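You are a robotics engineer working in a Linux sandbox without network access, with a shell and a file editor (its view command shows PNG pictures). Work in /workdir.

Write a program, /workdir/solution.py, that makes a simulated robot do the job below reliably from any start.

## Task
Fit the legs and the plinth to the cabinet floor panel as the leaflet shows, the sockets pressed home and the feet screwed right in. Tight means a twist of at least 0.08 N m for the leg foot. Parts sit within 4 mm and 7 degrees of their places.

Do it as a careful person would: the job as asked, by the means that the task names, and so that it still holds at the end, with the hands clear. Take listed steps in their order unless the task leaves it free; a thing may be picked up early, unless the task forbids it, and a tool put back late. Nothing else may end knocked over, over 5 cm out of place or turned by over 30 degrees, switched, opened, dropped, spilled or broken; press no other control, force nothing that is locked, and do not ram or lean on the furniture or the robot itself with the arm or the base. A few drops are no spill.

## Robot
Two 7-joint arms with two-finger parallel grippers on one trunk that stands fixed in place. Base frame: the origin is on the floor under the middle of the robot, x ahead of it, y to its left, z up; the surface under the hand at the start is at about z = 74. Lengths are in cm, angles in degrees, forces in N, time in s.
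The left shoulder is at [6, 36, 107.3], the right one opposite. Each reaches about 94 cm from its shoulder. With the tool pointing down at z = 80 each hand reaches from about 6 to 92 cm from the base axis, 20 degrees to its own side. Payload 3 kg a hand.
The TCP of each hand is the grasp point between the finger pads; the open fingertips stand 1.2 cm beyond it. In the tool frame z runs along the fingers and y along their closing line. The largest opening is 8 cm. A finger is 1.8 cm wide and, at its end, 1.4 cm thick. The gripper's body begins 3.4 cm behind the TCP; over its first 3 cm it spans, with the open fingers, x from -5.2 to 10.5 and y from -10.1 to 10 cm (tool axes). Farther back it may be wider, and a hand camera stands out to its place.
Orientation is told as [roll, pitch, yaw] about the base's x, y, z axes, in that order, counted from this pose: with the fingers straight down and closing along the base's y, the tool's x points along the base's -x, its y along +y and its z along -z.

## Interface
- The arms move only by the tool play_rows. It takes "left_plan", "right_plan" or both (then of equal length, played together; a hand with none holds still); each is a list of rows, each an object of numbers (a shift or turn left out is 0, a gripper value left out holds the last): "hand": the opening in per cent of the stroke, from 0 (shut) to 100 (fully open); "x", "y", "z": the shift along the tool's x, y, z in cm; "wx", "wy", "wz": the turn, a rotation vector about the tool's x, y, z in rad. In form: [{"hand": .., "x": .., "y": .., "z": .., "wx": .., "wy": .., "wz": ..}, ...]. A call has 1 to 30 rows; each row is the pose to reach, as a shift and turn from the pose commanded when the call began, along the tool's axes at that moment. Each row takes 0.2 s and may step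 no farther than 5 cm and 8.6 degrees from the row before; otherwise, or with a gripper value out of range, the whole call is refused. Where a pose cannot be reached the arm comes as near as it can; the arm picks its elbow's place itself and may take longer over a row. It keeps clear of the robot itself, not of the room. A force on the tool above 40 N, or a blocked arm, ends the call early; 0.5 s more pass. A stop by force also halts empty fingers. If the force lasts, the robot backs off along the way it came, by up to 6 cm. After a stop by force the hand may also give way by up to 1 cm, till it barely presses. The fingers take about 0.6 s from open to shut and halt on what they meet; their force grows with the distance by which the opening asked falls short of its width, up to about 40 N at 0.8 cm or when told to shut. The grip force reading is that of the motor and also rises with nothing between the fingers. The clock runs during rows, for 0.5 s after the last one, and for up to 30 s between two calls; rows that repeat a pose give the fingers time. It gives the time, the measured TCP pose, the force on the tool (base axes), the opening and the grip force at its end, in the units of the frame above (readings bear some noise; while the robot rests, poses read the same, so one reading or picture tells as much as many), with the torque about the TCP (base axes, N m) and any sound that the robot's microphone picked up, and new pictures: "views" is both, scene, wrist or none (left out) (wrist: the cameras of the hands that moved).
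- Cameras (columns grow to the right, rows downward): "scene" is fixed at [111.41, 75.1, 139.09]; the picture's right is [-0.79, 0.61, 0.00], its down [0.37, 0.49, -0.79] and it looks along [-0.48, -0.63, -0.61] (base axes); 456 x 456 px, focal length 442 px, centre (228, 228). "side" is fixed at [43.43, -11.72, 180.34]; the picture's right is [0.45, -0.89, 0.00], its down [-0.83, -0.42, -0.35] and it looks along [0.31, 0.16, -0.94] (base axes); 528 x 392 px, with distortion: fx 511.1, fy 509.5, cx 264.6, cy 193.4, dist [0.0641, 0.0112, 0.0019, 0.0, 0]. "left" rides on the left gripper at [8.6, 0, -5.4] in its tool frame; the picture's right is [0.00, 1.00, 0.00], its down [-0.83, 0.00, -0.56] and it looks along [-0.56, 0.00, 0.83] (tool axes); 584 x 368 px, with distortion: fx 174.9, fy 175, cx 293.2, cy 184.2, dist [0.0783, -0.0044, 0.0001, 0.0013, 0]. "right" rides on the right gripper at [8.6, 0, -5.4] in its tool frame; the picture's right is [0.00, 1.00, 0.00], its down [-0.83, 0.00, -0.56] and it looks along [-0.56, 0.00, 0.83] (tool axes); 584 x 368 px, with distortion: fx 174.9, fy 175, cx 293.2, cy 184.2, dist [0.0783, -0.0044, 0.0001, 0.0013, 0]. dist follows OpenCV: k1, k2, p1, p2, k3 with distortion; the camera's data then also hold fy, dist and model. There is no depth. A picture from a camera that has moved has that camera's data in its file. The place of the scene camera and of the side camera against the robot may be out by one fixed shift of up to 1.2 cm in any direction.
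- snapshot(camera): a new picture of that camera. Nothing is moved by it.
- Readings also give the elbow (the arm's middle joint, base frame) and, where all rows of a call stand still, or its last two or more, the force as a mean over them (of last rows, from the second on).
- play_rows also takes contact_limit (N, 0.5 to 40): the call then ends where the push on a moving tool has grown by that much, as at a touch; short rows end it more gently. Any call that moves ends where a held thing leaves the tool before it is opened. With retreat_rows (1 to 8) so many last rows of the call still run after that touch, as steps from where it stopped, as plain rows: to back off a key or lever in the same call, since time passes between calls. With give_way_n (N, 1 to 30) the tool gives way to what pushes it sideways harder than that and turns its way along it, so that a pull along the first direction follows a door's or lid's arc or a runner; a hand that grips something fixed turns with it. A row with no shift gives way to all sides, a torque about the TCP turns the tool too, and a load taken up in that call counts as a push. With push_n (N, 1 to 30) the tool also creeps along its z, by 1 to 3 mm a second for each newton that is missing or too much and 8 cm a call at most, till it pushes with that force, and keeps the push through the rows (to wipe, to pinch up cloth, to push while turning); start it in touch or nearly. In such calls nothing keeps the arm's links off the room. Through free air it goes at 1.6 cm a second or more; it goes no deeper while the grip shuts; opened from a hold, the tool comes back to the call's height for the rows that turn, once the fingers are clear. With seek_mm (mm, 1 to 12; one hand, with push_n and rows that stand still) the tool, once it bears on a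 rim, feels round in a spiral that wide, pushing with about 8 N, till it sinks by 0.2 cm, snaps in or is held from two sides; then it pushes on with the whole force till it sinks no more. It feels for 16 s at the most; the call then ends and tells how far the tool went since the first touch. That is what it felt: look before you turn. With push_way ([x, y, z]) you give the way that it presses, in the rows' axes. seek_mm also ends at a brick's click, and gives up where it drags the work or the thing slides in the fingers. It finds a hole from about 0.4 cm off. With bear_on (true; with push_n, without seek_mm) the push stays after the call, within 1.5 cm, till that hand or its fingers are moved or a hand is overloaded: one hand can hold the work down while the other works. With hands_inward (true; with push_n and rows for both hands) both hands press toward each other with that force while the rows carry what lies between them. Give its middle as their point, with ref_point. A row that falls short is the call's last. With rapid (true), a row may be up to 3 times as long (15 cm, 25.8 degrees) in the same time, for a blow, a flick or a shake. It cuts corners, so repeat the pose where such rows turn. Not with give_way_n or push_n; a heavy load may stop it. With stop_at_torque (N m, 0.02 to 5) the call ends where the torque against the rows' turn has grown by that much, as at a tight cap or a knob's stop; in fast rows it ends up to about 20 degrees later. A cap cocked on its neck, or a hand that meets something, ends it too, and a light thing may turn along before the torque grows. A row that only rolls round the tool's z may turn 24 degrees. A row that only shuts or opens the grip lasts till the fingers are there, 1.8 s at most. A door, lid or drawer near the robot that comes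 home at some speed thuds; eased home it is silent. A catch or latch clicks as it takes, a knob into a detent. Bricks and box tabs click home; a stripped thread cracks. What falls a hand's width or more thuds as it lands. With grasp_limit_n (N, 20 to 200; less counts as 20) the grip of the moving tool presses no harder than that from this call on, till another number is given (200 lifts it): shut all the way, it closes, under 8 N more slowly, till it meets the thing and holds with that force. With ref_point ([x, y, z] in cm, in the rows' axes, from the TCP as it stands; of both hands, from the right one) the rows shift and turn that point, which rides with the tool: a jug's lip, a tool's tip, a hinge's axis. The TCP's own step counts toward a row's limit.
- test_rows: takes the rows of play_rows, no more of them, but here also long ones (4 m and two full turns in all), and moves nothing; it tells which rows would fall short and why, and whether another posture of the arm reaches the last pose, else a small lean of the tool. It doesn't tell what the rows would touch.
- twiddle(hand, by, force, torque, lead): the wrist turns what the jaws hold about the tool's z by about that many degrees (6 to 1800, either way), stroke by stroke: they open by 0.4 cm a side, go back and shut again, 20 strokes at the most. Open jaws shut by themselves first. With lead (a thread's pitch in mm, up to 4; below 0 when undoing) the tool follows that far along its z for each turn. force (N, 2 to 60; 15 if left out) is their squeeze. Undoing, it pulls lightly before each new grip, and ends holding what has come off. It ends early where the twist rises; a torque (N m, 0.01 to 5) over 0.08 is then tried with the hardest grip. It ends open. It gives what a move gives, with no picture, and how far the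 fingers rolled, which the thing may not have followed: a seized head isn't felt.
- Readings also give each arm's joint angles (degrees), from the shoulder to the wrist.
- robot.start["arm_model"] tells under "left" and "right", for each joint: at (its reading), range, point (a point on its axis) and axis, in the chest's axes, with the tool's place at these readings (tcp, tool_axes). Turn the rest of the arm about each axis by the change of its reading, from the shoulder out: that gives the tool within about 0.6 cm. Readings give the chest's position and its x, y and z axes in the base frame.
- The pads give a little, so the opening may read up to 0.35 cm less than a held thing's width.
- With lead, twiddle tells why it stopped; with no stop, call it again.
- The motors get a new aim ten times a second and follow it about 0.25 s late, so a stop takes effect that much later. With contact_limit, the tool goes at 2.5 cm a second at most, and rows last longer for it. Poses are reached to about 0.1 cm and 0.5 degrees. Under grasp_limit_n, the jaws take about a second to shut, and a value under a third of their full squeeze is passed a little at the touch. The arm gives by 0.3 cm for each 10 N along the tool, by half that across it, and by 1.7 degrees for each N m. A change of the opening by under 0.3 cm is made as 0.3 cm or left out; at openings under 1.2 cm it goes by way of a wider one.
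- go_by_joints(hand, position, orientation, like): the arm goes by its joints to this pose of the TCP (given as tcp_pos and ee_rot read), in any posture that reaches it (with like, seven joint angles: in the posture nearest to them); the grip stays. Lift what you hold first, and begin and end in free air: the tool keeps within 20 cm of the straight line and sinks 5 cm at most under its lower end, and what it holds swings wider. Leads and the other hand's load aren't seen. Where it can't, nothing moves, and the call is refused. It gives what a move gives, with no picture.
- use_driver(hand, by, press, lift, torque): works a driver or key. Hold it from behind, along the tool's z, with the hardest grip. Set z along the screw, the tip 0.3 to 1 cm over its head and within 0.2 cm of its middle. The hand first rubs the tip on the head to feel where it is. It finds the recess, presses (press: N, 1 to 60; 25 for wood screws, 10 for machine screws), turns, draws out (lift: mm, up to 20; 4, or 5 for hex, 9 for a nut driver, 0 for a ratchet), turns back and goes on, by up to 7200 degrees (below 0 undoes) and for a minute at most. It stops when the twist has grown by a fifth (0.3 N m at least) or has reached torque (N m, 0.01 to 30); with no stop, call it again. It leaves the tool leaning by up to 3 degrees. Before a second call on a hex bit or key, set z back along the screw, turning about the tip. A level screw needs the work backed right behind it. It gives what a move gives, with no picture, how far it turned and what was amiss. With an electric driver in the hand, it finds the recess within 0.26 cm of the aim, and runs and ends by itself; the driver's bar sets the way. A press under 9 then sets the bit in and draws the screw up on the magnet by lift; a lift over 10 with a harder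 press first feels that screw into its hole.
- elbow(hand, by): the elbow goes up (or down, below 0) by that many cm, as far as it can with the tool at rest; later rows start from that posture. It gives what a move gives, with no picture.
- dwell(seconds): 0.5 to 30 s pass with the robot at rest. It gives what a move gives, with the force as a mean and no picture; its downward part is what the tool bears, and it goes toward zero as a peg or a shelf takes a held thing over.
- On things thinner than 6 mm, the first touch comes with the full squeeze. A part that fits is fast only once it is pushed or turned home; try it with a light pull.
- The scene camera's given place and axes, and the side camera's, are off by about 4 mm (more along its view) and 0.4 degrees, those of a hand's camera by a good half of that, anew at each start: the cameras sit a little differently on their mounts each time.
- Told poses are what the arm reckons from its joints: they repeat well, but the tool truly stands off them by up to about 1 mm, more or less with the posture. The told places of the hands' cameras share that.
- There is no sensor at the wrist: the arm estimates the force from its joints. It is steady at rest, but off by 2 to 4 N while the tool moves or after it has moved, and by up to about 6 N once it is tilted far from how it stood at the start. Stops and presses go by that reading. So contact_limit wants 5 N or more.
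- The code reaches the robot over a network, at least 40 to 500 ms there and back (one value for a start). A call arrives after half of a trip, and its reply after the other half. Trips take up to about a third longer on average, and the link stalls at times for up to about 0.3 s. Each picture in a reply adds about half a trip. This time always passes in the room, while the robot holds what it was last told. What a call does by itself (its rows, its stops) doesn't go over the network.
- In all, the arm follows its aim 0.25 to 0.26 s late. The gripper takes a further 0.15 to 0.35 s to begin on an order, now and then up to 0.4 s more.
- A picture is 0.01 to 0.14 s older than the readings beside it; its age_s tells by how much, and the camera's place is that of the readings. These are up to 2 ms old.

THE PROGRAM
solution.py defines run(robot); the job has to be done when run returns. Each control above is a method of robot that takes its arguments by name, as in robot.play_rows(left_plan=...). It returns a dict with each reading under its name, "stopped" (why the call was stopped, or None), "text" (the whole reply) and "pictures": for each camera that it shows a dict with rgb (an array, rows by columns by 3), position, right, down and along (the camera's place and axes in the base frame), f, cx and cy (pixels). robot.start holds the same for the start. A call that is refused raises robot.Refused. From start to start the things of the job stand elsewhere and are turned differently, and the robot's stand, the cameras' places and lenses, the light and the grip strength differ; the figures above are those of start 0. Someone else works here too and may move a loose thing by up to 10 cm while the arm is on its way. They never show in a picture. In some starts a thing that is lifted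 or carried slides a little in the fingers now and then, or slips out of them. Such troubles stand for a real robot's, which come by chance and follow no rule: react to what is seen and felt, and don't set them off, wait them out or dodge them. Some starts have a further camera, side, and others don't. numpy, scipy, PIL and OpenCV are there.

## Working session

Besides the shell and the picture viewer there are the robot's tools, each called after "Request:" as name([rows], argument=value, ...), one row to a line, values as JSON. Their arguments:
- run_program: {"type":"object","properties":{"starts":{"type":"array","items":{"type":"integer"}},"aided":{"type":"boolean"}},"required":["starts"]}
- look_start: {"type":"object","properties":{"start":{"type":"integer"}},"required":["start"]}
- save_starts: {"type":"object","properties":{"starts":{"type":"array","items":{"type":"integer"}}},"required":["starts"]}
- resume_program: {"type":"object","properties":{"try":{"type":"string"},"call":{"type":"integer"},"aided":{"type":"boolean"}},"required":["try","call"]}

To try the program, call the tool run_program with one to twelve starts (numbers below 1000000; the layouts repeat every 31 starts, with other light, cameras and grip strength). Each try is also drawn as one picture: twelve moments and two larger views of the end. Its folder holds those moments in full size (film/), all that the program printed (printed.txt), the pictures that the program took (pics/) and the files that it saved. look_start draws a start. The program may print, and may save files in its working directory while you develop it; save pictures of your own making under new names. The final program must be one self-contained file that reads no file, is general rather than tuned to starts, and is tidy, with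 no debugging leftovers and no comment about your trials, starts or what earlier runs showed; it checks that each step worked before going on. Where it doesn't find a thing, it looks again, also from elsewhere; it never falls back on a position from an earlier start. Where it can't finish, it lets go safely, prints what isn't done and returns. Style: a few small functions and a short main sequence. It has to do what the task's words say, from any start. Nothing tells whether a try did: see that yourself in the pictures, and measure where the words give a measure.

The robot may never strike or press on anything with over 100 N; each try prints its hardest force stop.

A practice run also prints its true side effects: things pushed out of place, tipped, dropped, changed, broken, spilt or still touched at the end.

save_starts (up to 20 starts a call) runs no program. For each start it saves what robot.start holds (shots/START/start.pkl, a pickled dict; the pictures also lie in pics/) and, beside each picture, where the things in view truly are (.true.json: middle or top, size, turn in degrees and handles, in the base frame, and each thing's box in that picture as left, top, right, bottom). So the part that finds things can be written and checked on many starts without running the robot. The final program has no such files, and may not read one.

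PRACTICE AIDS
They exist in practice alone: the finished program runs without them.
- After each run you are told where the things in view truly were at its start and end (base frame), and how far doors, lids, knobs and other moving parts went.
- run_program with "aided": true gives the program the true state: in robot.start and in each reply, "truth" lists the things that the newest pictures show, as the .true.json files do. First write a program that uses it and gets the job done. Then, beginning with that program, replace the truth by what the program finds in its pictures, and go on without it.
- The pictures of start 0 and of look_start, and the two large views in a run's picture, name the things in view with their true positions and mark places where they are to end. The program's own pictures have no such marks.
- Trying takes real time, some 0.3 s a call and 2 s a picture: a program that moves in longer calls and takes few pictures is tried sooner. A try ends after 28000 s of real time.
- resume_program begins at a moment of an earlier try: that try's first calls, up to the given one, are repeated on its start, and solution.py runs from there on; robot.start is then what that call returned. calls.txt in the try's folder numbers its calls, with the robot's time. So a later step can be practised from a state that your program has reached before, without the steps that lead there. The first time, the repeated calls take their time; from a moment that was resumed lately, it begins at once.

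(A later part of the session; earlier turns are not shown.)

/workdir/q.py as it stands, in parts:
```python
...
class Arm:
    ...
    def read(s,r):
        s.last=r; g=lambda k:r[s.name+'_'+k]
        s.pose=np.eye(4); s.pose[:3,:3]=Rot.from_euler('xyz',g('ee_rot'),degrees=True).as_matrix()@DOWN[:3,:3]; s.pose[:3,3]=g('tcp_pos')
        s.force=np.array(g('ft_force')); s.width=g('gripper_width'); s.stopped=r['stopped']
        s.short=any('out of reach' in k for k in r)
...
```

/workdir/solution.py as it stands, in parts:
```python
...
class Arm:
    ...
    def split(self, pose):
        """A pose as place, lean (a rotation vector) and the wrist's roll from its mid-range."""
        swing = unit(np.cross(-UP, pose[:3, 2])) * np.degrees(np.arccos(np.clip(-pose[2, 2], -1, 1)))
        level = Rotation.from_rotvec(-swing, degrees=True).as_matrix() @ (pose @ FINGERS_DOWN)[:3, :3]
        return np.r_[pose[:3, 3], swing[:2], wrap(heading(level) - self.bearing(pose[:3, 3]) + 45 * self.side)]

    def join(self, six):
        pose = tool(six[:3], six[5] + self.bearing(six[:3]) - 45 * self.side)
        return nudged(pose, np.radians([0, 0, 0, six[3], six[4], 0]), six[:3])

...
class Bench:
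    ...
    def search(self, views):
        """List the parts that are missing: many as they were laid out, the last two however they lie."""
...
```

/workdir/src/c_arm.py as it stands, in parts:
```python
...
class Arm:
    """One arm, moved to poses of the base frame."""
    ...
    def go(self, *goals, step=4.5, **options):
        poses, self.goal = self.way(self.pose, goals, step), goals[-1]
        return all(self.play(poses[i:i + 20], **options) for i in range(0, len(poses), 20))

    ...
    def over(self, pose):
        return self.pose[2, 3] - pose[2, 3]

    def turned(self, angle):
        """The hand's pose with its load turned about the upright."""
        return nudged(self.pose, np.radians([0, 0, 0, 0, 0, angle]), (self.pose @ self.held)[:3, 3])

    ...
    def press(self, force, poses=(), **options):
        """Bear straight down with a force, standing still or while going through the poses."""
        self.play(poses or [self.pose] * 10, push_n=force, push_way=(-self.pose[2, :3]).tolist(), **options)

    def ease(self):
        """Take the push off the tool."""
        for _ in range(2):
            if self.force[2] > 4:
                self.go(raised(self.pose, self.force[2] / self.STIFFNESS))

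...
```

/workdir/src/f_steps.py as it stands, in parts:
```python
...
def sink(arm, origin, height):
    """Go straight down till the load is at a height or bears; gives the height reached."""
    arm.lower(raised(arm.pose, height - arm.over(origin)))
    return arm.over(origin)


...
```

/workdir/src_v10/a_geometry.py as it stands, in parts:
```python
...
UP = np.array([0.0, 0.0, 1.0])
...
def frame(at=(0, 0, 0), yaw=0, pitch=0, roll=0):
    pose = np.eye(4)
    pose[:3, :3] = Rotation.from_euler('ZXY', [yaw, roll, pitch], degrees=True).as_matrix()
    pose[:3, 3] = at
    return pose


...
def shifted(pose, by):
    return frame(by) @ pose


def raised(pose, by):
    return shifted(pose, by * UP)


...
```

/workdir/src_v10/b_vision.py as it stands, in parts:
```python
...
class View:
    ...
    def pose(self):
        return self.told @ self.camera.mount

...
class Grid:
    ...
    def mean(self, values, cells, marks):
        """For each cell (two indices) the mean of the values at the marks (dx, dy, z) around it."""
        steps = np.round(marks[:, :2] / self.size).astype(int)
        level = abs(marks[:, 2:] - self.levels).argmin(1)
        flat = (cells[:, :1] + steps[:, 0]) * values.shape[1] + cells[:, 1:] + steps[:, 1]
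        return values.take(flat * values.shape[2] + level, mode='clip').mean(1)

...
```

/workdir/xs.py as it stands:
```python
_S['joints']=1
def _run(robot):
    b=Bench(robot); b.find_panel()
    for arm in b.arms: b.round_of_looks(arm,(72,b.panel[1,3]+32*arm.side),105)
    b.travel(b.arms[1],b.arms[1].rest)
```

View /workdir/o608.png

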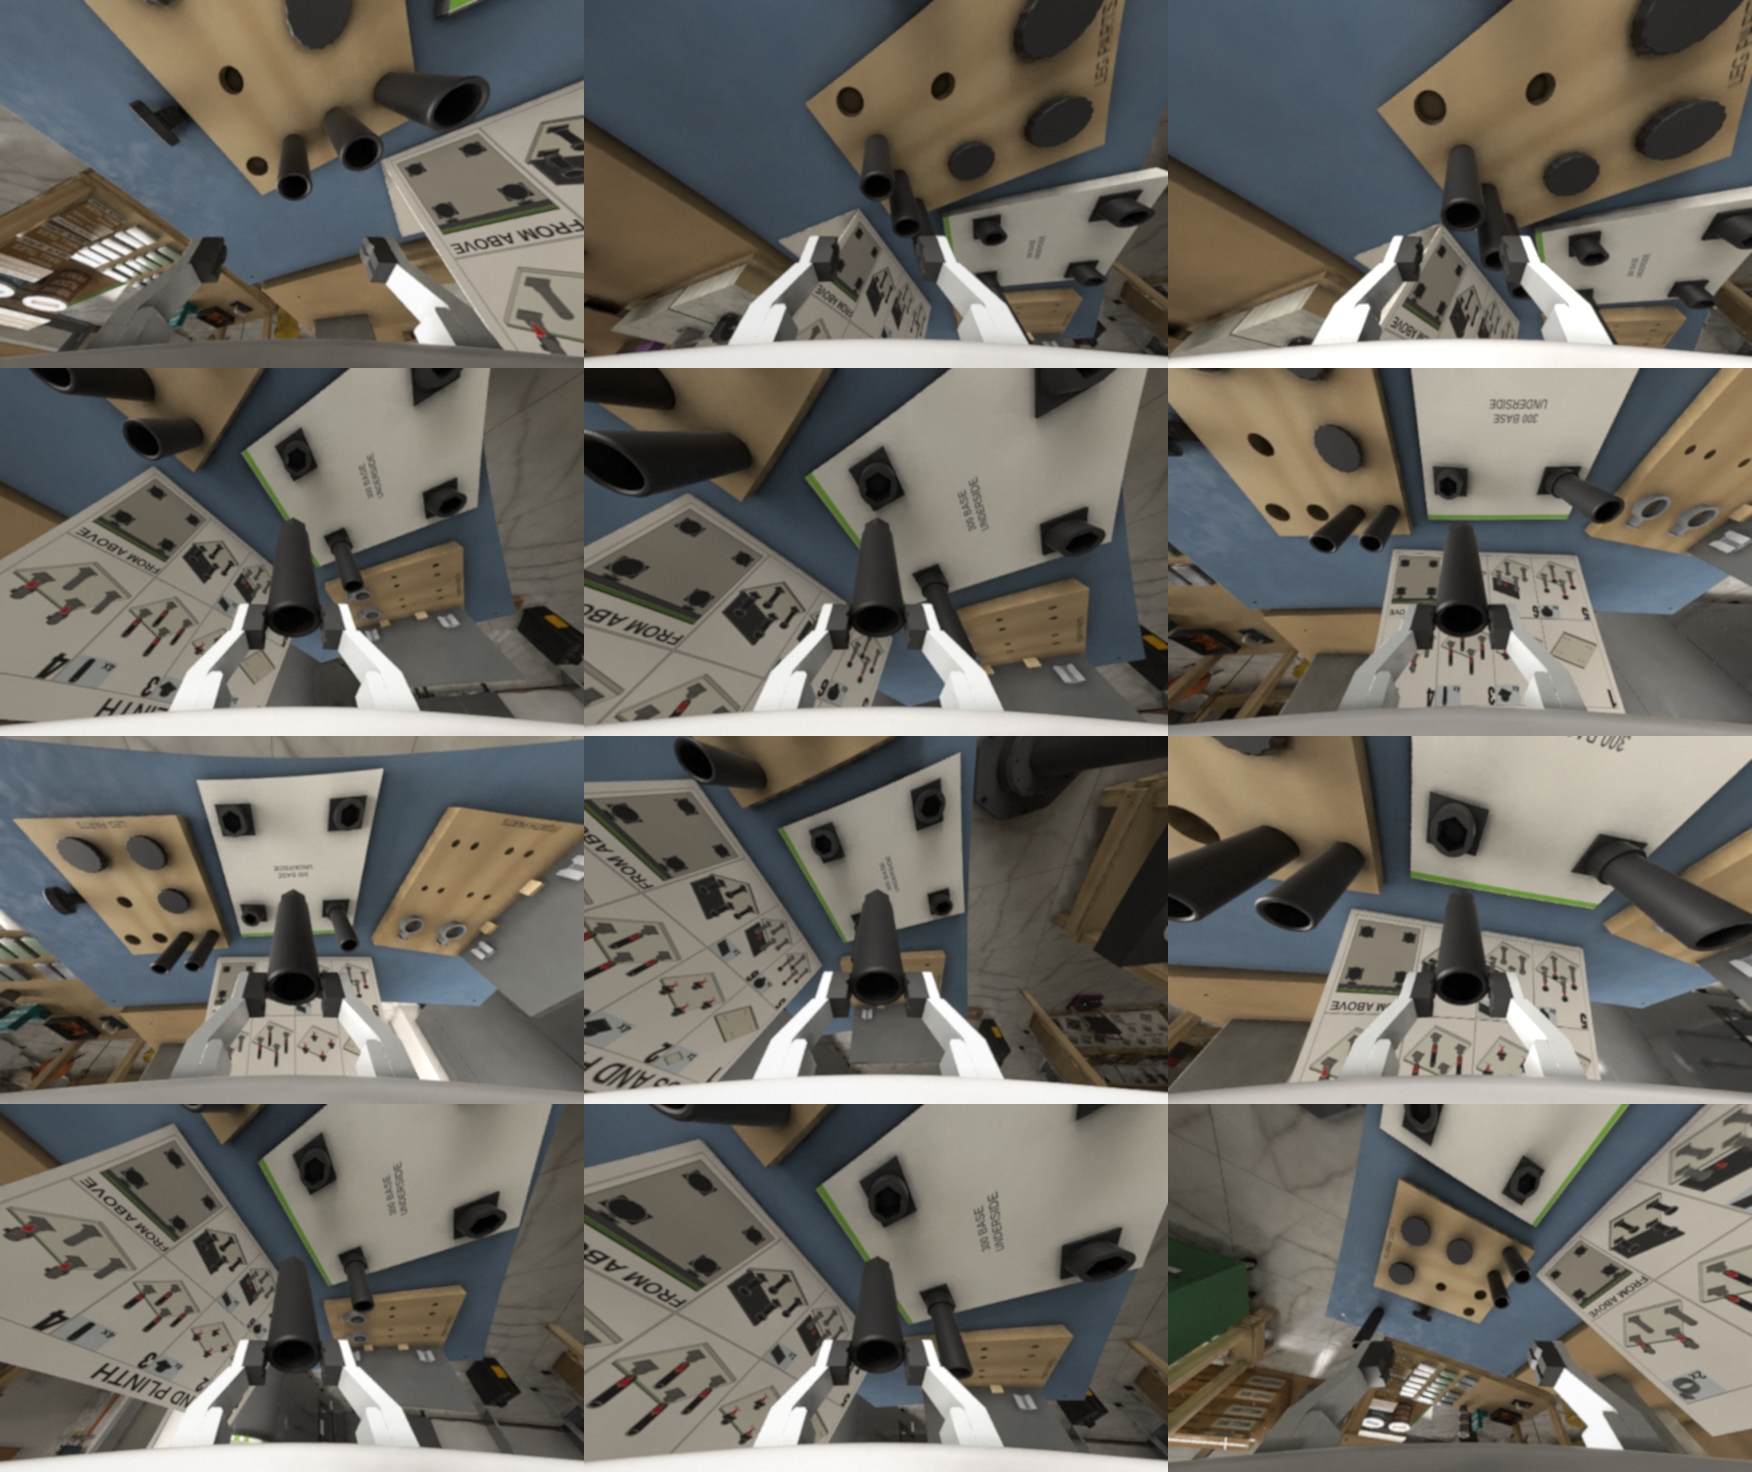

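```bash
cd /workdir && echo "_skip={'clip'}" > xs.py && ./mk.sh devlog.py xs.py && cat mk.sh
```

```text
1784 solution.py
#!/bin/bash
# mk.sh [extra files]: solution.py = src/* + extras
cd /workdir; python3 - "$@" <<'PY'
import sys,glob
open('solution.py','w').write('\n\n'.join(open(f).read() for f in sorted(glob.glob('src/*.py')))+''.join(open(f).read() for f in sys.argv[1:]))
PY
python3 -m py_compile solution.py && wc -l solution.py
```

Request:
run_program(starts=[608], aided=true)

```text
start 608: the program ran to its end; ended at 635 s after 321 calls; force stops 0; side effects: none; picture: runs/056_start608/film.png
truly, at the start (base frame, cm): cabinet floor panel middle [74.0, 9.2, 74.9], turned -101.0 degrees; leg tube middle [83.2, -11.3, 80.2], turned -86.0 degrees; leg tube middle [83.6, -17.3, 80.2], turned -86.0 degrees; leg tube middle [84.1, -23.2, 80.2], turned -86.0 degrees; leg tube middle [84.5, -29.2, 80.2], turned -86.0 degrees; plinth clip middle [82.2, 42.1, 77.1], turned -100.0 degrees; plinth clip middle [80.7, 33.2, 77.1], turned -100.0 degrees; plinth middle [76.2, 50.4, 83.6], turned -10.0 degrees; leg socket middle [65.6, 45.0, 77.1], turned -100.0 degrees; leg foot middle [65.0, -16.6, 76.1], turned -86.0 degrees; leg socket middle [64.1, 36.2, 77.1], turned -100.0 degrees; leg foot middle [65.8, -26.6, 76.1], turned -86.0 degrees; leg socket middle [73.5, 43.6, 77.1], turned -100.0 degrees; leg foot middle [74.0, -16.0, 76.1], turned -86.0 degrees; leg socket middle [72.0, 34.8, 77.1], turned -100.0 degrees; leg foot middle [74.6, -35.7, 75.8], turned -138.0 degrees
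truly, at the end (base frame, cm): cabinet floor panel middle [67.9, 9.6, 74.9], turned -99.0 degrees; leg tube middle [56.9, 2.5, 82.0], turned -98.0 degrees; leg tube middle [59.7, 19.9, 82.0], turned -98.0 degrees; leg tube middle [76.7, 17.1, 82.0], turned -101.0 degrees; leg tube middle [73.8, -0.3, 82.0], turned -39.0 degrees; plinth clip middle [82.2, 42.1, 77.1], turned -100.0 degrees; plinth clip middle [80.7, 33.2, 77.1], turned -100.0 degrees; plinth middle [76.2, 50.4, 83.6], turned -10.0 degrees; leg socket middle [76.7, 17.1, 76.6], turned -99.0 degrees; leg foot middle [65.0, -16.6, 76.1], turned -86.0 degrees; leg socket middle [56.9, 2.5, 76.5], turned -99.0 degrees; leg foot middle [65.8, -26.6, 76.1], turned -86.0 degrees; leg socket middle [73.8, -0.3, 76.5], turned 81.0 degrees; leg foot middle [74.0, -16.0, 76.1], turned -86.0 degrees; leg socket middle [59.7, 19.9, 76.6], turned -99.0 degrees; leg foot middle [74.6, -35.7, 75.8], turned -138.0 degrees
Trouble: the left hand did not get there: stopped in row 5 (left hand): the held thing left the tool.
Stopping: test over.
Not done: 2 x clip, 4 x foot, 1 x plinth.
```

```bash
cd /workdir && cat x0.py; cat > xr.py <<'EOF'


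def run(robot):
    np.set_printoptions(precision=2, suppress=True, linewidth=200)
    arm = Arm(robot, 'right')
    def show(tag):
        r = robot.snapshot(camera='right')
        t = r['truth']; t = t['things'] if isinstance(t, dict) else t
        print(tag, arm.pose[:3, 3], np.array(arm.reply['right_ee_rot']), 'F', arm.force, 'T', arm.reply['right_wrist_torque'], arm.width, str(arm.reply['stopped'])[:70])
        print('    ', [(x['name'][-6:], x['centre'], x['yaw'], x['tilt']) for x in t if 'panel' in x['name'] or norm((x['centre'] - arm.pose[:3, 3])[:2]) < 4])
        return [x for x in t if 'tube' in x['name'] and norm((x['centre'] - arm.pose[:3, 3])[:2]) < 4][0]
    tube = show('start')
    arm.held = inv(arm.pose) @ frame(np.array(tube['centre']) - 5.8 * UP)
    origin = raised(arm.pose, 75.8 - (tube['centre'][2] - 5.8))
    for sweep in (9, -18, 40, -40, -22):
        h = sink(arm, origin, 0.2); show(f'sink {h:.2f}')
        if h < 1.4:
            break
        angles = np.linspace(0, sweep, int(abs(sweep) / 1.5) + 1)
        arm.press(6, [arm.turned(angle) for angle in angles], stop_at_torque=0.15)
        show(f'sweep {sweep}')
        if arm.reply['stopped']:
            arm.go(arm.turned(-2 * np.sign(sweep)))
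EOF
./mk.sh xr.py
```

```text
def P(arm,tag):
    r=arm.reply; T=r.get('truth') or []; T=T['things'] if isinstance(T,dict) else T
    near=' '.join(f"{t['name'][-6:]}{t['centre']}y{t['yaw']}t{t['tilt']}" for t in T if norm((t['centre']-arm.pose[:3,3])[:2])<3.5)
    print(tag, r['time_s'], arm.pose[:3,3].round(2), r[arm.name+'_ee_rot'], 'F',arm.force, 'T', r[arm.name+'_wrist_torque'], 'w',arm.width, r.get('heard',''), (r.get('stopped') or '')[:50],near)
1717 solution.py
```

Request:
resume_program(try="055_start608", call=206, aided=true)

```text
start 608: the program ran to its end; ended at 404 s after 22 calls; force stops 0; side effects: ul tube2 is still touched; picture: runs/057_start608/film.png
truly, at the start (base frame, cm): cabinet floor panel middle [74.0, 9.2, 74.9], turned -101.0 degrees; leg tube middle [83.2, -11.3, 80.2], turned -86.0 degrees; leg tube middle [83.6, -17.3, 80.2], turned -86.0 degrees; leg tube middle [84.1, -23.2, 80.2], turned -86.0 degrees; leg tube middle [84.5, -29.2, 80.2], turned -86.0 degrees; plinth clip middle [82.2, 42.1, 77.1], turned -100.0 degrees; plinth clip middle [80.7, 33.2, 77.1], turned -100.0 degrees; plinth middle [76.2, 50.4, 83.6], turned -10.0 degrees; leg socket middle [65.6, 45.0, 77.1], turned -100.0 degrees; leg foot middle [65.0, -16.6, 76.1], turned -86.0 degrees; leg socket middle [64.1, 36.2, 77.1], turned -100.0 degrees; leg foot middle [65.8, -26.6, 76.1], turned -86.0 degrees; leg socket middle [73.5, 43.6, 77.1], turned -100.0 degrees; leg foot middle [74.0, -16.0, 76.1], turned -86.0 degrees; leg socket middle [72.0, 34.8, 77.1], turned -100.0 degrees; leg foot middle [74.6, -35.7, 75.8], turned -138.0 degrees
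truly, at the end (base frame, cm): cabinet floor panel middle [67.7, 9.6, 74.9], turned -99.0 degrees; leg tube middle [83.2, -11.3, 80.2], turned -86.0 degrees; leg tube middle [83.6, -17.3, 80.2], turned -86.0 degrees; leg tube middle [73.7, -0.2, 82.0], turned -159.0 degrees; leg tube middle [76.5, 17.1, 82.0], turned -99.0 degrees; plinth clip middle [82.2, 42.1, 77.1], turned -100.0 degrees; plinth clip middle [80.7, 33.2, 77.1], turned -100.0 degrees; plinth middle [76.2, 50.4, 83.6], turned -10.0 degrees; leg socket middle [76.5, 17.1, 76.5], turned -99.0 degrees; leg foot middle [65.0, -16.6, 76.1], turned -86.0 degrees; leg socket middle [56.7, 2.5, 76.6], turned -99.0 degrees; leg foot middle [65.8, -26.6, 76.1], turned -86.0 degrees; leg socket middle [73.7, -0.2, 76.6], turned 81.0 degrees; leg foot middle [74.0, -16.0, 76.1], turned -86.0 degrees; leg socket middle [59.5, 19.9, 76.6], turned -99.0 degrees; leg foot middle [74.6, -35.7, 75.8], turned -138.0 degrees
3 -0.17 90.29] [-0.1  0.2  3.1] F [-0.8  0.6  0.9] T [-0.13, -0.05, 0.07] 3.07 stopped in row 3 (right hand): the force on the tool changed by as muc
     [(' panel', [67.7, 9.6, 74.9], -99.0, 0), ('g tube', [73.7, -0.2, 83.9], -147.0, 0), ('socket', [73.7, -0.2, 76.6], 81.0, 0)]
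sweep 9 [73.6  -0.21 90.36] [ 0.2  0.1 12.3] F [-1.2  0.2  5.3] T [-0.03, -0.22, -0.01] 3.07 None
     [(' panel', [67.7, 9.6, 74.9], -99.0, 0), ('g tube', [73.7, -0.3, 84.0], -138.0, 0), ('socket', [73.7, -0.2, 76.6], 81.0, 0)]
sink 2.37 [73.65 -0.21 90.36] [ 0.2  0.2 12.3] F [-0.6  0.   0.1] T [0.11, -0.15, -0.01] 3.07 stopped in row 3 (right hand): the force on the tool changed by as muc
     [(' panel', [67.7, 9.6, 74.9], -99.0, 0), ('g tube', [73.7, -0.2, 84.0], -138.0, 0), ('socket', [73.7, -0.2, 76.6], 81.0, 0)]
sweep -18 [73.62 -0.16 90.31] [0.  0.2 5.5] F [-1.5 -0.1  1.4] T [0.1, -0.17, 0.16] 3.07 stopped in row 7 (right hand): the torque grew by the amount asked; th
     [(' panel', [67.7, 9.6, 74.9], -99.0, 0), ('g tube', [73.7, -0.2, 84.0], -145.0, 0), ('socket', [73.7, -0.2, 76.6], 81.0, 0)]
sink 2.32 [73.69 -0.17 90.31] [0.  0.1 7.4] F [-1.   0.3  1.2] T [0.12, -0.21, 0.16] 3.07 stopped in row 3 (right hand): the force on the tool changed by as muc
     [(' panel', [67.7, 9.6, 74.9], -99.0, 0), ('g tube', [73.7, -0.2, 84.0], -143.0, 0), ('socket', [73.7, -0.2, 76.6], 81.0, 0)]
sweep 40 [73.7  -0.17 90.32] [0.1 0.5 8.6] F [-0.7  0.2  2.8] T [-0.11, -0.09, 0.15] 3.07 stopped in row 4 (right hand): the torque grew by the amount asked; th
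     [(' panel', [67.7, 9.6, 74.9], -99.0, 0), ('g tube', [73.7, -0.2, 84.0], -142.0, 0), ('socket', [73.7, -0.2, 76.6], 81.0, 0)]
sink 2.31 [73.74 -0.16 90.3 ] [0.  0.3 6.7] F [-1.1  0.3  1.6] T [0.0, -0.03, 0.22] 3.07 stopped in row 3 (right hand): the force on the tool changed by as muc
     [(' panel', [67.7, 9.6, 74.9], -99.0, 0), ('g tube', [73.7, -0.2, 84.0], -144.0, 1), ('socket', [73.7, -0.2, 76.6], 81.0, 0)]
sweep -40 [73.67 -0.13 89.57] [  0.1   0.1 -11.8] F [-1.5 -0.3  0.4] T [0.09, -0.19, 0.14] 3.07 stopped in row 15 (right hand): the torque grew by the amount asked; t
     [(' panel', [67.7, 9.6, 74.9], -99.0, 0), ('g tube', [73.7, -0.2, 83.2], -162.0, 0), ('socket', [73.7, -0.2, 76.6], 81.0, 0)]
sink 0.37 [73.67 -0.12 88.36] [ 0.1  0.1 -9.6] F [-1.9  1.   3.2] T [-0.02, -0.11, 0.18] 3.07 None
     [(' panel', [67.7, 9.6, 74.9], -99.0, 0), ('g tube', [73.7, -0.2, 82.0], -159.0, 0), ('socket', [73.7, -0.2, 76.6], 81.0, 0)]
```

```bash
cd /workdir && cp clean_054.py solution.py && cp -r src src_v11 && cat > h80.py <<'EOF'
import glob,re,collections,numpy as np
rows=[]
for f in sorted(glob.glob('runs/0[345]*/log.txt')):
    L=open(f).read().split('\n'); cur=None
    for l in L:
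        if 'check_load' in l and ' tube ' in l:
            m=re.search(r'yaw(-?[\d.]+)',l); cur=dict(f=f,yaw=float(m.group(1)) if m else np.nan,seq=[],q=l.split(' q')[1][:4]); rows.append(cur)
        elif cur is not None:
            if ' sink h' in l: cur['seq'].append(l.split('sink h')[1].split()[0])
            elif 'stop_at_torque' in l: cur['seq'].append('T' if 'torque grew' in l else 's')
            elif 'inspect' in l or 'UPSET' in l or 'next_move' in l: cur=None
rows=[r for r in rows if r['seq']]
print(len(rows)); print(collections.Counter(sum(x in 'Ts' for x in r['seq']) for r in rows))
y=np.abs([r['yaw'] for r in rows]); print(np.nanpercentile(y,[50,75,90,95,99]))
for r in rows:
    if sum(x in 'Ts' for x in r['seq'])>=1: print(r['f'][5:18],r['q'],r['yaw'],' '.join(r['seq']))
EOF
python3 h80.py | tail -90
```

```text
043_start500/ 0.96 -6.0 2.26 T 2.32 T 0.43
043_start500/ 0.94 7.1 2.28 s 0.43
044_start500/ 0.87 -7.2 2.29 s 2.36 s 0.40
044_start500/ 0.96 -3.3 2.22 T 2.31 T 0.43
044_start500/ 0.93 -6.4 2.22 T 2.22 T 0.38
044_start503/ 0.84 5.6 2.23 T 1.94 T 0.40
044_start506/ 0.75 11.7 2.39 T 2.38 T 2.36 T 0.48
044_start506/ 0.86 4.0 2.24 T 0.44
044_start506/ 0.92 6.0 2.23 s 0.85
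044_start507/ 0.89 -5.9 2.26 T 2.23 T 0.42
044_start507/ 0.83 -6.9 2.19 T 2.19 T 0.33
044_start507/ 0.93 13.9 2.40 s 2.28 s 2.45 T 0.46
044_start508/ 0.91 4.5 2.16 T 0.36
044_start509/ 0.92 -4.3 2.22 T 2.22 T 0.45
044_start509/ 1.00 8.1 2.33 T 0.43
045_start510/ 0.93 -10.8 2.30 T 2.35 T 1.70 T 0.38
045_start510/ 0.92 28.7 2.30 T 2.30 s 2.25 s 2.12 T 2.10 T
045_start510/ 0.86 -5.2 2.00 T 2.07 T 0.24
045_start510/ 0.87 -6.6 2.28 T 2.27 T 2.27 T 2.29 T 0.43
045_start510/ 0.88 6.5 2.28 s 0.44
045_start511/ 0.86 -4.4 2.23 T 2.21 T 0.41
045_start511/ 0.94 5.9 2.20 T 0.36
045_start512/ 0.91 5.5 2.21 T 0.37
045_start513/ 0.83 -12.0 2.35 s 2.39 s 2.17 T 0.41
045_start513/ 0.98 3.4 2.19 T 0.40
045_start513/ 0.79 8.2 2.16 s 0.31
045_start513/ 0.98 -6.8 2.31 T 2.29 T 0.44
045_start514/ 0.90 -3.8 2.19 T 2.27 T 0.39
045_start514/ 0.94 -2.8 2.21 T 0.46
046_start517/ 0.98 7.0 2.27 s 0.43
046_start517/ 0.89 7.2 2.30 s 0.47
046_start518/ 0.93 -4.5 2.28 T 2.26 T 0.45
046_start519/ 0.86 3.6 2.28 T 0.48
046_start519/ 0.92 -9.3 2.26 T 2.26 T 0.38
046_start519/ 0.80 5.4 2.28 T 0.47
046_start519/ 0.88 -5.7 2.34 T 2.33 T 1.67 T 0.52
046_start520/ 0.98 4.8 2.23 T 0.43
046_start520/ 1.00 -4.9 2.32 T 2.30 T 0.49
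046_start520/ 0.91 -8.6 2.29 T 2.31 T 0.41
046_start520/ 0.78 4.4 2.31 T 0.53
046_start521/ 1.00 7.7 2.25 s 0.42
046_start521/ 0.78 2.1 2.28 T 0.52
046_start521/ 0.87 -3.1 2.20 T 0.41
046_start521/ 0.96 -5.0 2.29 s 2.42 T 0.47
047_start522/ 0.86 -5.9 2.31 T 2.28 T 0.49
047_start522/ 0.77 2.5 2.31 T 0.54
047_start522/ 0.92 -9.4 2.31 s 2.38 s 0.41
047_start522/ 0.92 4.2 2.26 T 0.44
047_start522/ 0.87 5.8 2.25 T 0.44
047_start523/ 0.68 -9.0 2.40 s 2.50 s 0.51
047_start523/ 0.88 6.2 2.34 T 0.51
047_start523/ 0.82 -6.7 2.35 T 2.32 T 0.50
047_start523/ 0.94 -6.0 2.31 T 2.30 T 0.51
047_start524/ 0.85 4.7 2.29 T 0.47
047_start524/ 0.91 3.5 2.18 T 0.42
047_start525/ 0.90 5.4 2.25 s 1.47 T 0.44
047_start526/ 0.73 -10.2 2.27 T 2.26 T 0.34
047_start526/ 0.94 -7.4 2.33 T 2.30 T 0.50
047_start527/ 1.00 9.0 2.32 s 0.44
047_start527/ 0.78 7.2 1.71 s 0.69
047_start527/ 0.77 5.8 2.36 T 0.56
052_start514/ 0.84 -1.9 2.23 T 0.45
052_start514/ 0.94 -3.7 2.22 T 2.19 T 0.43
052_start526/ 0.80 -3.3 2.23 T 0.41
052_start526/ 0.68 -3.9 2.19 s 2.32 T 0.41
052_start528/ 0.79 4.1 2.21 T 0.42
052_start528/ 0.77 6.9 2.37 T 2.37 T 2.35 T 0.50
052_start528/ 0.94 -5.6 2.23 T 2.20 T 0.39
052_start528/ 1.00 -2.2 2.21 T 0.42
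052_start529/ 0.90 -4.6 2.30 T 0.51
052_start529/ 0.87 14.5 2.40 s 2.28 T 2.30 T 0.48
052_start530/ 0.76 17.7 2.34 s 2.25 T 2.22 T 0.40
052_start530/ 0.75 3.1 2.21 T 0.46
052_start530/ 0.81 -4.1 2.31 T 0.51
053_start321/ 0.93 3.7 2.23 T 0.43
053_start321/ 0.92 -4.5 2.29 T 2.26 T 0.50
053_start321/ 0.82 4.6 2.26 T 0.48
053_start330/ 0.96 -4.2 2.20 T 0.54
053_start330/ 0.98 -7.5 2.27 T 2.25 T 2.04 T 0.42
053_start330/ 0.96 -3.6 2.18 T 0.40
053_start507/ 0.96 8.6 2.27 s 0.39
053_start507/ 0.95 9.4 2.57 s 0.42
053_start513/ 0.95 -5.0 2.25 s 2.38 T 0.46
053_start513/ 0.94 -7.4 2.30 s 2.36 s 0.41
053_start514/ 0.88 -4.0 2.26 T 2.24 T 1.86 T 0.45
053_start514/ 0.94 -5.3 2.17 T 2.28 T 2.28 s 2.25 T 2.24 T
053_start514/ 0.94 -3.9 2.14 T 2.14 T 0.35
056_start608/ 0.92 11.3 2.39 s 0.47
056_start608/ 0.88 2.8 2.26 T 0.45
056_start608/ 0.98 4.9 2.23 T 0.43
```

```bash
cd /workdir && python3 h80.py | head -3; python3 h80.py | awk 'NF>=13'; grep -n -A22 "v[0-9]* tube q0.94.*yaw-5.3" runs/053_start514/log.txt | cut -c1-200; grep -n "def seat_rater" -A28 src/e_plan.py; grep -n "'tube'" src/a_geometry.py
```

```text
546
Counter({0: 285, 1: 123, 2: 96, 3: 24, 5: 14, 4: 3, 6: 1})
[ 2.5    5.5    8.25  10.475 20.86 ]
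Counter({0: 285, 1: 123, 2: 96, 3: 24, 5: 14, 4: 3, 6: 1})
030_start17/l 0.91 2.0 2.67 T 2.66 s 2.65 s 2.65 T 2.64 s 2.63 2.65 2.65 2.66 2.67 2.67
030_start2/lo 0.84 4.2 2.58 s 2.60 s 2.58 T 2.58 s 2.58 s 2.58 2.58 2.56 2.57 2.57 2.60
030_start337/ 0.81 -4.3 2.66 s 2.66 s 2.65 T 2.65 s 2.65 s 2.63 2.67 2.63 2.66 2.65 2.64
030_start340/ 0.70 -6.6 2.54 s 2.54 T 2.53 T 2.53 s 2.51 s 2.52 2.53 2.53 2.54 2.54 2.55
030_start5/lo 0.98 4.0 2.55 T 2.55 s 2.56 s 2.55 T 2.57 s 2.56 2.54 2.19 2.18 s 0.36
030_start9/lo 0.87 -4.9 2.59 s 2.59 T 2.59 T 2.59 s 2.60 s 2.59 2.59 2.57 2.58 2.57 2.58
034_start375/ 0.85 -23.1 2.42 s 2.42 s 2.34 s 2.22 s 2.34 T
034_start383/ 0.72 -18.8 2.01 s 2.04 s 1.87 s 1.88 s 1.86 T
036_start405/ 0.88 -12.4 2.37 T 2.45 T 2.34 T 2.44 T 2.42 T
036_start405/ 0.81 -24.6 2.47 T 2.45 s 2.36 T 2.36 T 2.04 T
038_start429/ 0.78 -21.4 2.46 T 2.46 s 2.39 T 2.42 s 2.30 s
040_start433/ 0.76 -12.2 2.29 s 2.39 s 2.18 T 2.17 T 1.89 T
041_start433/ 0.77 22.8 2.37 T 2.37 s 2.38 T 2.39 T 2.30 T
045_start510/ 0.92 28.7 2.30 T 2.30 s 2.25 s 2.12 T 2.10 T
053_start514/ 0.94 -5.3 2.17 T 2.28 T 2.28 s 2.25 T 2.24 T
112:391s #215 check_load v52 tube q0.94 w3.17 err[-0.01 -0.01 -0.03] yaw-5.3 lean4.0/4
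113-391s #215 follow_panel v52 q0.90 err[-0.09 -0.12  0.  ] yaw-0.1 lean0.0/0
114-396s #218     go {'contact_limit': 8} [75.11, -0.71, 86.87] F [1.4, -1.8, -0.3] w 3.17 row 6 (right hand): dF; the commanded pose 
115-398s #219     go {'contact_limit': 8} [75.11, -0.71, 86.86] F [1.7, -1.4, -0.4] w 3.17 row 3 (right hand): dF; the commanded pose 
116-398s #219 sink h2.17 off[0.11 0.05]
117-400s #220     press {'push_n': 6, 'stop_at_torque': 0.15} [75.05, -0.72, 87.0] F [0.1, -0.4, -0.2] w 3.15 row 7 (right hand): the torque grew by the 
118-403s #222     go {'contact_limit': 8} [75.08, -0.71, 86.97] F [0.4, -0.3, -0.6] w 3.15 row 3 (right hand): dF; the commanded pose 
119-403s #222 sink h2.28 off[0.08 0.05]
120-404s #223     press {'push_n': 6, 'stop_at_torque': 0.15} [75.15, -0.71, 86.94] F [-0.1, -0.8, 0.6] w 3.15 row 4 (right hand): the torque grew by the 
121-406s #225     go {'contact_limit': 8} [75.16, -0.71, 86.97] F [0.8, -0.3, 0.1] w 3.15 row 3 (right hand): dF; the commanded pose 
122-406s #225 sink h2.28 off[0.16 0.05]
123-413s #226     press {'push_n': 6, 'stop_at_torque': 0.15} [75.16, -0.65, 86.94] F [-2.3, -1.3, 5.8] w 3.15  
124-414s #227     go {'contact_limit': 8} [75.14, -0.64, 86.94] F [0.2, -1.7, 0.9] w 3.15 row 3 (right hand): dF; the commanded pose 
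125-414s #227 sink h2.25 off[0.14 0.12]
126-416s #228     press {'push_n': 6, 'stop_at_torque': 0.15} [75.15, -0.69, 86.96] F [0.2, -1.3, -0.6] w 3.15 row 4 (right hand): the torque grew by the 
127-418s #230     go {'contact_limit': 8} [75.15, -0.68, 86.93] F [0.1, -1.4, 0.2] w 3.15 row 3 (right hand): dF; the commanded pose 
128-418s #230 sink h2.24 off[0.15 0.08]
129-419s #231     press {'push_n': 6, 'stop_at_torque': 0.15} [75.16, -0.67, 86.95] F [0.3, -1.9, 0.3] w 3.15 row 4 (right hand): the torque grew by the 
130-423s #233     press {'push_n': 12} [75.21, -0.63, 86.92] F [-3.2, -3.0, 12.2] w 3.15  
131-427s #237 follow_panel v53 q0.96 err[-0.05 -0.12  0.  ] yaw-0.0 lean0.0/0
132-429s #239 check_load v54 tube q0.94 w3.15 err[0.07 0.05 0.02] yaw-3.9 lean4.1/3
133-429s #239 follow_panel v54 q0.92 err[-0.07 -0.12  0.  ] yaw-0.0 lean0.0/0
134-434s #242     go {'contact_limit': 8} [75.24, -0.7, 86.84] F [-0.5, -0.6, 0.6] w 3.15 row 6 (right hand): dF; the commanded pose 
60:def seat_rater(bench, arm, kind, leg, *gone):
61-    """A function that gives, for a grasp, the cost and the turn of the best way onto a leg."""
62-    spec = KINDS[kind]
63-    below = [part for part in bench.parts if part.leg == leg and kind != 'plinth']
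64-    rate = rater(bench, arm, spec.grip[1], spec.entry - spec.release + spec.hover, [*below, *gone])
65-    seats = {turn: bench.panel @ seat(kind, leg, spec.release) @ frame(yaw=turn) for turn in range(0, 360, spec.period)}
66-    known = {}
67-
68-    def cost(pose):
69-        key = pose.round(2).tobytes()
70-        return known[key] if key in known else known.setdefault(key, rate(pose))
71-    return lambda grasp: min((cost(at @ grasp), turn) for turn, at in seats.items())
72-
73-
74-def direct_move(bench, kind, leg, sources, *gone):
75-    """The easiest way for one arm to bring one of the sources to a leg."""
76-    moves, options = [Move(np.inf, None, None, None, leg)], list(grasps(kind))
77-    for arm in bench.arms:
78-        at_seat = seat_rater(bench, arm, kind, leg, *gone)
79-        for part in sources:
80-            below = [other for other in bench.parts if other.leg == part.leg and other.leg is not None]
81-            rate, pose = rater(bench, arm, KINDS[kind].grip[1], HOVER, [part, *below, *gone]), bench.where(part)
82-            costs = ((grasp, cost + rate(pose @ grasp)) for grasp, cost in options)
83-            moves += [Move(cost + at_seat(grasp)[0], arm, part, grasp, leg) for grasp, cost in costs if cost < np.inf]
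84-    return min(moves, key=lambda move: move.cost)
85-
86-
87-def next_move(bench, kind):
88-    """The next move toward filling a leg. A tube may first go onto a later leg, for the other arm to take.
135:    'tube': [rod(1.48, (0.05, 2.15), sides=6), rod((1.6, 1.6, 1.42), (2.15, 11.4, 11.6))],
158:    'tube': Kind((0, 1, 2, 3), (2.8, 3.5), 7.75, (0, 12, 24, 36), 60, 4.5, 2.6, 0.4, 0.4),
```

```bash
cd /workdir && cat > h81.py <<'EOF'
exec(open('h80.py').read().split("print(len(rows))")[0])
for lo in range(0,10):
    R=[r for r in rows if lo<=abs(r['yaw'])<lo+1]
    print(lo,len(R),np.mean([float(r['seq'][0])<1.4 for r in R if r['seq'][0] not in 'Ts']).round(2), np.median([float(r['seq'][0]) for r in R if r['seq'][0] not in 'Ts' and float(r['seq'][0])>1.4] or [0]))
EOF
python3 h81.py; cat > xr.py <<'EOF'


def run(robot):
    np.set_printoptions(precision=2, suppress=True, linewidth=200)
    arm = Arm(robot, 'right')
    def truth():
        r = robot.snapshot(camera='right')
        t = r['truth']; t = t['things'] if isinstance(t, dict) else t
        return [x for x in t if 'tube' in x['name'] and norm((x['centre'] - arm.pose[:3, 3])[:2]) < 4][0], [x for x in t if 'panel' in x['name']][0]
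    tube, panel = truth()
    arm.held = inv(arm.pose) @ frame(np.array(tube['centre']) - 5.8 * UP)
    origin = raised(arm.pose, 75.8 - (tube['centre'][2] - 5.8))
    top = arm.turned(-159 - tube['yaw'])
    for dx in (0, 0.15):
        out = []
        for err in (-9, -7, -5.5, -4, -3, -2, 0, 2, 3, 4, 5.5, 7, 9):
            arm.go(raised(arm.pose, (top - arm.pose)[2, 3]))
            arm.go(shifted(top, (dx, 0, 0))); arm.go(arm.turned(err))
            h = sink(arm, origin, 0.8); hs = [h]
            if h > 1.4:
                arm.press(15, [arm.pose] * 3, give_way_n=2); hs.append(arm.over(origin)); arm.ease()
            out.append(f'{err}:' + '/'.join(f'{h:.2f}' for h in hs))
        print(dx, ' '.join(out), [(x['centre'], x['yaw'], x['tilt']) for x in truth()])
EOF
./mk.sh xr.py
```

```text
0 158 1.0 0.0
1 81 0.99 2.23
2 60 0.77 2.2699999999999996
3 40 0.02 2.22
4 49 0.0 2.28
5 40 0.0 2.25
6 32 0.0 2.285
7 28 0.0 2.285
8 14 0.0 2.285
9 10 0.0 2.315
1717 solution.py
```

Request:
resume_program(try="055_start608", call=206, aided=true)

```text
start 608: the program ran to its end; ended at 566 s after 173 calls; force stops 0; side effects: ul tube2 is still touched; picture: runs/058_start608/film.png
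truly, at the start (base frame, cm): cabinet floor panel middle [74.0, 9.2, 74.9], turned -101.0 degrees; leg tube middle [83.2, -11.3, 80.2], turned -86.0 degrees; leg tube middle [83.6, -17.3, 80.2], turned -86.0 degrees; leg tube middle [84.1, -23.2, 80.2], turned -86.0 degrees; leg tube middle [84.5, -29.2, 80.2], turned -86.0 degrees; plinth clip middle [82.2, 42.1, 77.1], turned -100.0 degrees; plinth clip middle [80.7, 33.2, 77.1], turned -100.0 degrees; plinth middle [76.2, 50.4, 83.6], turned -10.0 degrees; leg socket middle [65.6, 45.0, 77.1], turned -100.0 degrees; leg foot middle [65.0, -16.6, 76.1], turned -86.0 degrees; leg socket middle [64.1, 36.2, 77.1], turned -100.0 degrees; leg foot middle [65.8, -26.6, 76.1], turned -86.0 degrees; leg socket middle [73.5, 43.6, 77.1], turned -100.0 degrees; leg foot middle [74.0, -16.0, 76.1], turned -86.0 degrees; leg socket middle [72.0, 34.8, 77.1], turned -100.0 degrees; leg foot middle [74.6, -35.7, 75.8], turned -138.0 degrees
truly, at the end (base frame, cm): cabinet floor panel middle [67.7, 9.6, 74.9], turned -99.0 degrees; leg tube middle [83.2, -11.3, 80.2], turned -86.0 degrees; leg tube middle [83.6, -17.3, 80.2], turned -86.0 degrees; leg tube middle [73.8, -0.2, 83.9], turned -151.0 degrees; leg tube middle [76.5, 17.1, 82.0], turned -99.0 degrees; plinth clip middle [82.2, 42.1, 77.1], turned -100.0 degrees; plinth clip middle [80.7, 33.2, 77.1], turned -100.0 degrees; plinth middle [76.2, 50.4, 83.6], turned -10.0 degrees; leg socket middle [76.5, 17.1, 76.5], turned -99.0 degrees; leg foot middle [65.0, -16.6, 76.1], turned -86.0 degrees; leg socket middle [56.7, 2.5, 76.5], turned -99.0 degrees; leg foot middle [65.8, -26.6, 76.1], turned -86.0 degrees; leg socket middle [73.7, -0.2, 76.5], turned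 81.0 degrees; leg foot middle [74.0, -16.0, 76.1], turned -86.0 degrees; leg socket middle [59.5, 19.9, 76.6], turned -99.0 degrees; leg foot middle [74.6, -35.7, 75.8], turned -138.0 degrees
0 -9:2.24/2.26 -7:2.23/2.23 -5.5:2.20/2.21 -4:2.18/2.17 -3:1.83/1.57 -2:0.81 0:0.82 2:1.11 3:2.17/2.14 4:2.18/2.16 5.5:2.22/2.20 7:2.25/2.23 9:2.25/2.25 [([73.7, -0.2, 83.9], -150.0, 1), ([67.7, 9.6, 74.9], -99.0, 0)]
0.15 -9:2.26/2.25 -7:2.25/2.25 -5.5:2.18/2.18 -4:2.18/2.19 -3:2.16/2.12 -2:0.84 0:0.78 2:1.46/1.43 3:1.17 4:2.18/2.17 5.5:2.21/2.20 7:2.23/2.23 9:2.29/2.28 [([73.8, -0.2, 83.9], -151.0, 1), ([67.7, 9.6, 74.9], -99.0, 0)]
```

```bash
cd /workdir && grep -n "FIXED" src/*.py; grep -n "^def fit_part" -A22 src/b_vision.py; grep -n "^def fit(" -A32 src/b_vision.py; grep -n "^def edges" -A50 src/b_vision.py; cat h75.py; cat u8.py
```

```text
src/b_vision.py:293:FIXED, LEVEL = (0.1, 0.1, 0.3, 0.1, 0.1, 2), (1, 1, 0.03, 0.3, 0.3, 15)
src/b_vision.py:418:    quality = fit_part(views, kind, pose, others, FIXED)[1]
src/d_bench.py:186:            pose, quality = fit_part(views, part.kind, before, self.things(part), FIXED)
src/d_bench.py:187:        if quality < 0.45 or part.kind == 'tube' and fit_part([view], 'tube', pose, self.things(part), FIXED)[1] < 0.5:
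src/d_bench.py:207:        pose, quality = fit_part(views, part.kind, before, self.things(part), FIXED)
355:def fit_part(views, kind, pose, others, freedom):
356-    """Refine a part's pose. Gives the pose and its quality."""
357-    centre = middle(kind, pose)
358-    views = nearest(views, centre)
359-
360-    def measure(at, reach):
361-        return [edges(view, kind, at, reach, others, ground=ground_under(kind, at)) for view in views]
362-    if kind == 'plinth' or freedom == ANYHOW:
363-        pose = fit(measure, pose, freedom, frame(centre), reaches=(1.5, 1.5, 1, 1))[0]
364-    if kind == 'plinth':
365-        pose = max((pose, pose @ frame(yaw=180)), key=lambda at: channel_shine(views, at))
366-    return fit(measure, pose, freedom, frame(centre))
367-
368-
369-def fit_tab(views, seated, others):
370-    """Find a clip on its tube, however it has swung round, by its tab: the ring hardly shows against the tube."""
371-    views, others = nearest(views, middle('clip', seated)), others + [('ring', seated)]
372-
373-    def measure(at, reach):
374-        return [edges(view, 'tab', at, reach, others) for view in views]
375-    fits = [fit(measure, seated @ frame(yaw=yaw), SWIVEL) for yaw in range(-60, 61, 12)]
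376-    return max(fits, key=lambda found: found[1])
377-
132:def fit(measure, pose, freedom, pivot=None, reaches=(0.7, 0.7, 0.4, 0.4, 0.2, 0.2), fewest=25):
133-    """Move a pose till its outline lies on the pictures' edges.
134-
135-    measure(pose, reach) lists edges; freedom tells how far the pose may be out along (cm) and
136-    about (degrees) the axes of the pivot. Gives the pose and the share of the outline that is met.
137-    """
138-    pivot = frame(pose[:3, 3]) if pivot is None else pivot
139-    spread = np.kron(np.eye(2), pivot[:3, :3]) * np.r_[freedom[:3], np.radians(freedom[3:])]
140-    moved = np.zeros(6)
141-    for reach in reaches:
142-        points, normals, offsets, pixel, strength = map(np.concatenate, zip(*measure(pose, reach)))
143-        slope = slopes(points, normals, pivot[:3, 3]) @ spread
144-        weighted = slope.T * trust(offsets, pixel, strength, reach)
145-        step = np.linalg.solve(weighted @ slope + np.eye(6), weighted @ offsets - moved)
146-        moved += step
147-        pose = nudged(pose, spread @ step, pivot[:3, 3])
148-    met = strength * (abs(offsets - slope @ step) < 0.04 + 0.6 * pixel)
149-    return pose, met.sum() / max(len(met), fewest)
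150-
151-
152-def calibrate(views, panel):
153-    """Find the panel's pose and how the cameras sit on their mounts from the panel's holes."""
154-    cameras = list({view.camera: None for view in views})
155-    for camera in cameras:
156-        camera.mount = np.eye(4)
157-    spread = np.r_[2, 2, 0.01, 0, 0, 0.1, np.tile([0.3, 0.3, 0.3, 0.007, 0.007, 0.007], len(cameras))]
158-    moved = np.zeros(len(spread))
159-    for reach in (1.4, 1.4, 1, 1, 0.7, 0.7, 0.5, 0.5, 0.3, 0.3, 0.2, 0.2):
160-        matrix, pull, met = np.eye(len(spread)), -moved, []
161-        for view, leg in itertools.product(views, LEGS):
162-            points, normals, offsets, pixel, strength = edges(view, 'holes', panel @ frame((*leg, 0)), reach)
163-            slope = np.zeros((len(points), len(spread)))
164-            slope[:, :6] = slopes(points, normals, panel[:3, 3])
87:def edges(view, kind, pose, reach, others=(), rows=View.CLEAR_ROWS, ground=0):
88-    """Look for a shape's outline within reach (cm) of where the pose puts it.
89-
90-    Gives, for each point of the outline in sight: the point, its outward normal, how far out
91-    the picture's edge lies, the size of a pixel there and the edge's strength.
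92-    """
93-    eye = place(inv(pose), view.eye)
94-    points, normals, rims = map(np.concatenate, zip(*(solid.outline(eye) for solid in SHAPES[kind])))
95-    points, normals = place(pose, points), normals @ pose[:3, :3].T
96-    free = points[:, 2] > ground - 0.25
97-    for other, at in ((kind, pose), *others):
98-        if view.passes(pose[:3, 3], at[:3, 3]) > SIZES[kind] + SIZES[other]:
99-            continue
100-        back = inv(at)
101-        beside = place(back, points + normals * (0.08 if at is pose else 0.25))
102-        for solid in SHAPES[other]:
103-            entry = solid.entry(place(back, view.eye), beside)
104-            clear = view.eye[2] + np.minimum(entry, 1e3) * (points[:, 2] - view.eye[2]) < ground
105-            free &= clear | rims & (at is pose or entry > 1)
106-    points, normals, rims = points[free], normals[free], rims[free]
107-    pixel = norm(points - view.eye, axis=1) / view.focus[0]
108-    span = np.maximum(reach, 1.5 * pixel)[:, None] * np.linspace(-1, 1, 15)
109-    line = points[:, None] + normals[:, None] * span[..., None]
110-    half = normals[:, None] * pixel[:, None, None] * 0.7
111-    outer, inner = view.sample(view.cues, np.array([line + half, line - half]), rows)
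112-    rise = norm(np.where(rims[:, None, None] | (outer > inner), outer - inner, 0 * outer * inner), axis=-1)
113-    seen = ~np.isnan(rise).any(1)
114-    rise, span = rise[seen], span[seen]
115-    index = np.arange(len(rise))
116-    best = np.clip((rise * (1 - 0.3 * np.linspace(-1, 1, 15) ** 2)).argmax(1), 1, 13)
117-    before, peak, after = (rise[index, best + k] for k in (-1, 0, 1))
118-    between = np.clip((after - before) / np.maximum(4 * peak - 2 * before - 2 * after, 1e-6), -1, 1)
119-    offsets = span[index, best] + between * span[:, -1] / 7
120-    return points[seen], normals[seen], offsets, pixel[seen], np.clip(peak / 0.1, 0, 1)
121-
122-
123-def slopes(points, normals, about):
124-    """How each outline point moves along its normal under a small shift and turn."""
125-    return np.hstack([normals, np.cross(points - about, normals)])
126-
127-
128-def trust(offsets, pixel, strength, reach):
129-    return strength / (1 + (offsets / np.maximum(reach / 3, pixel / 2)) ** 2) ** 2 / (2 * pixel) ** 2
130-
131-
132-def fit(measure, pose, freedom, pivot=None, reaches=(0.7, 0.7, 0.4, 0.4, 0.2, 0.2), fewest=25):
133-    """Move a pose till its outline lies on the pictures' edges.
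134-
135-    measure(pose, reach) lists edges; freedom tells how far the pose may be out along (cm) and
136-    about (degrees) the axes of the pivot. Gives the pose and the share of the outline that is met.
137-    """
"""all seatings of feet: height reached, lean in the jaws, outcome"""
import glob,re,numpy as np
R=[]
for f in sorted(glob.glob('runs/0[2-4]*/log.txt')):
    t=open(f).read()
    for m in re.finditer(r'next_move foot \[(.*?)\] -> leg (\d) (\w+) tilt (\d+)(.*?)(inspect (\w+) foot|UPSET)',t,re.S):
        b=m.group(5); cl=re.findall(r'check_load v(\d+) foot q([\d.]+) w[\d.]+ err\[(.*?)\] yaw\S+ lean([\d.]+)/(\d+)',b); hs=re.findall(r'(sink|feel_way) h([\d.]+)',b)
        if cl and hs: R.append((f[5:-8],int(cl[-1][0]),float(cl[-1][1]),np.array(cl[-1][2].split(),float),float(cl[-1][3]),int(cl[-1][4]),int(m.group(4)),[(a[0],float(h)) for a,h in hs],m.group(7),round(float(m.group(1).split()[2]),1)))
print(len(R))
h=np.array([r[7][0][1] for r in R]); print('first sink',np.percentile(h,[0,5,25,50,75,90,95,100]))
for r in R:
    if r[7][0][1]>11.5 or r[5]>=3 or r[8]!='True' or len(r[7])>1: print(*r)
import pickle; pickle.dump(R,open('h75.pkl','wb'))
print('q by true lean',{k:np.percentile([r[2] for r in R if r[5]==k],[0,10,50]).round(2).tolist()+[sum(r[5]==k for r in R)] for k in sorted({r[5] for r in R})})
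"""overlay of the expected foot on a leg: run:n:leg ..."""
from L import *
ims=[]
for a in sys.argv[1:]:
    run,n,leg=a.split(':'); d=load(run,[int(n)])[0]; v=d['view']
    mine=[d['panel']@p for k,p,l,_ in d['parts'] if k=='foot' and l==int(leg)][0]
    others=[x for x in known(d) if not(x[0]=='foot' and norm((x[1]-mine)[:3,3])<1)]
    T,t=true_near(d,'foot',mine[:3,3])
    p,q=fit_part([v],'foot',mine,others,FIXED)
    p2,q2=fit_part([v],'foot',mine,others,(.3,.3,.3,1,1,2))
    print(a,'true-mine',t['centre']-middle('foot',mine),t['tilt'],'q',round(q,2),(p-mine)[:3,3],'free',round(q2,2),(p2-mine)[:3,3])
    E=edges(v,'foot',p,.2,others,ground=ground_under('foot',p))
    ims.append(overlay(v,[E],middle('foot',mine),half=55,z=4))
sheet(ims,4,'o.png',.85)
```

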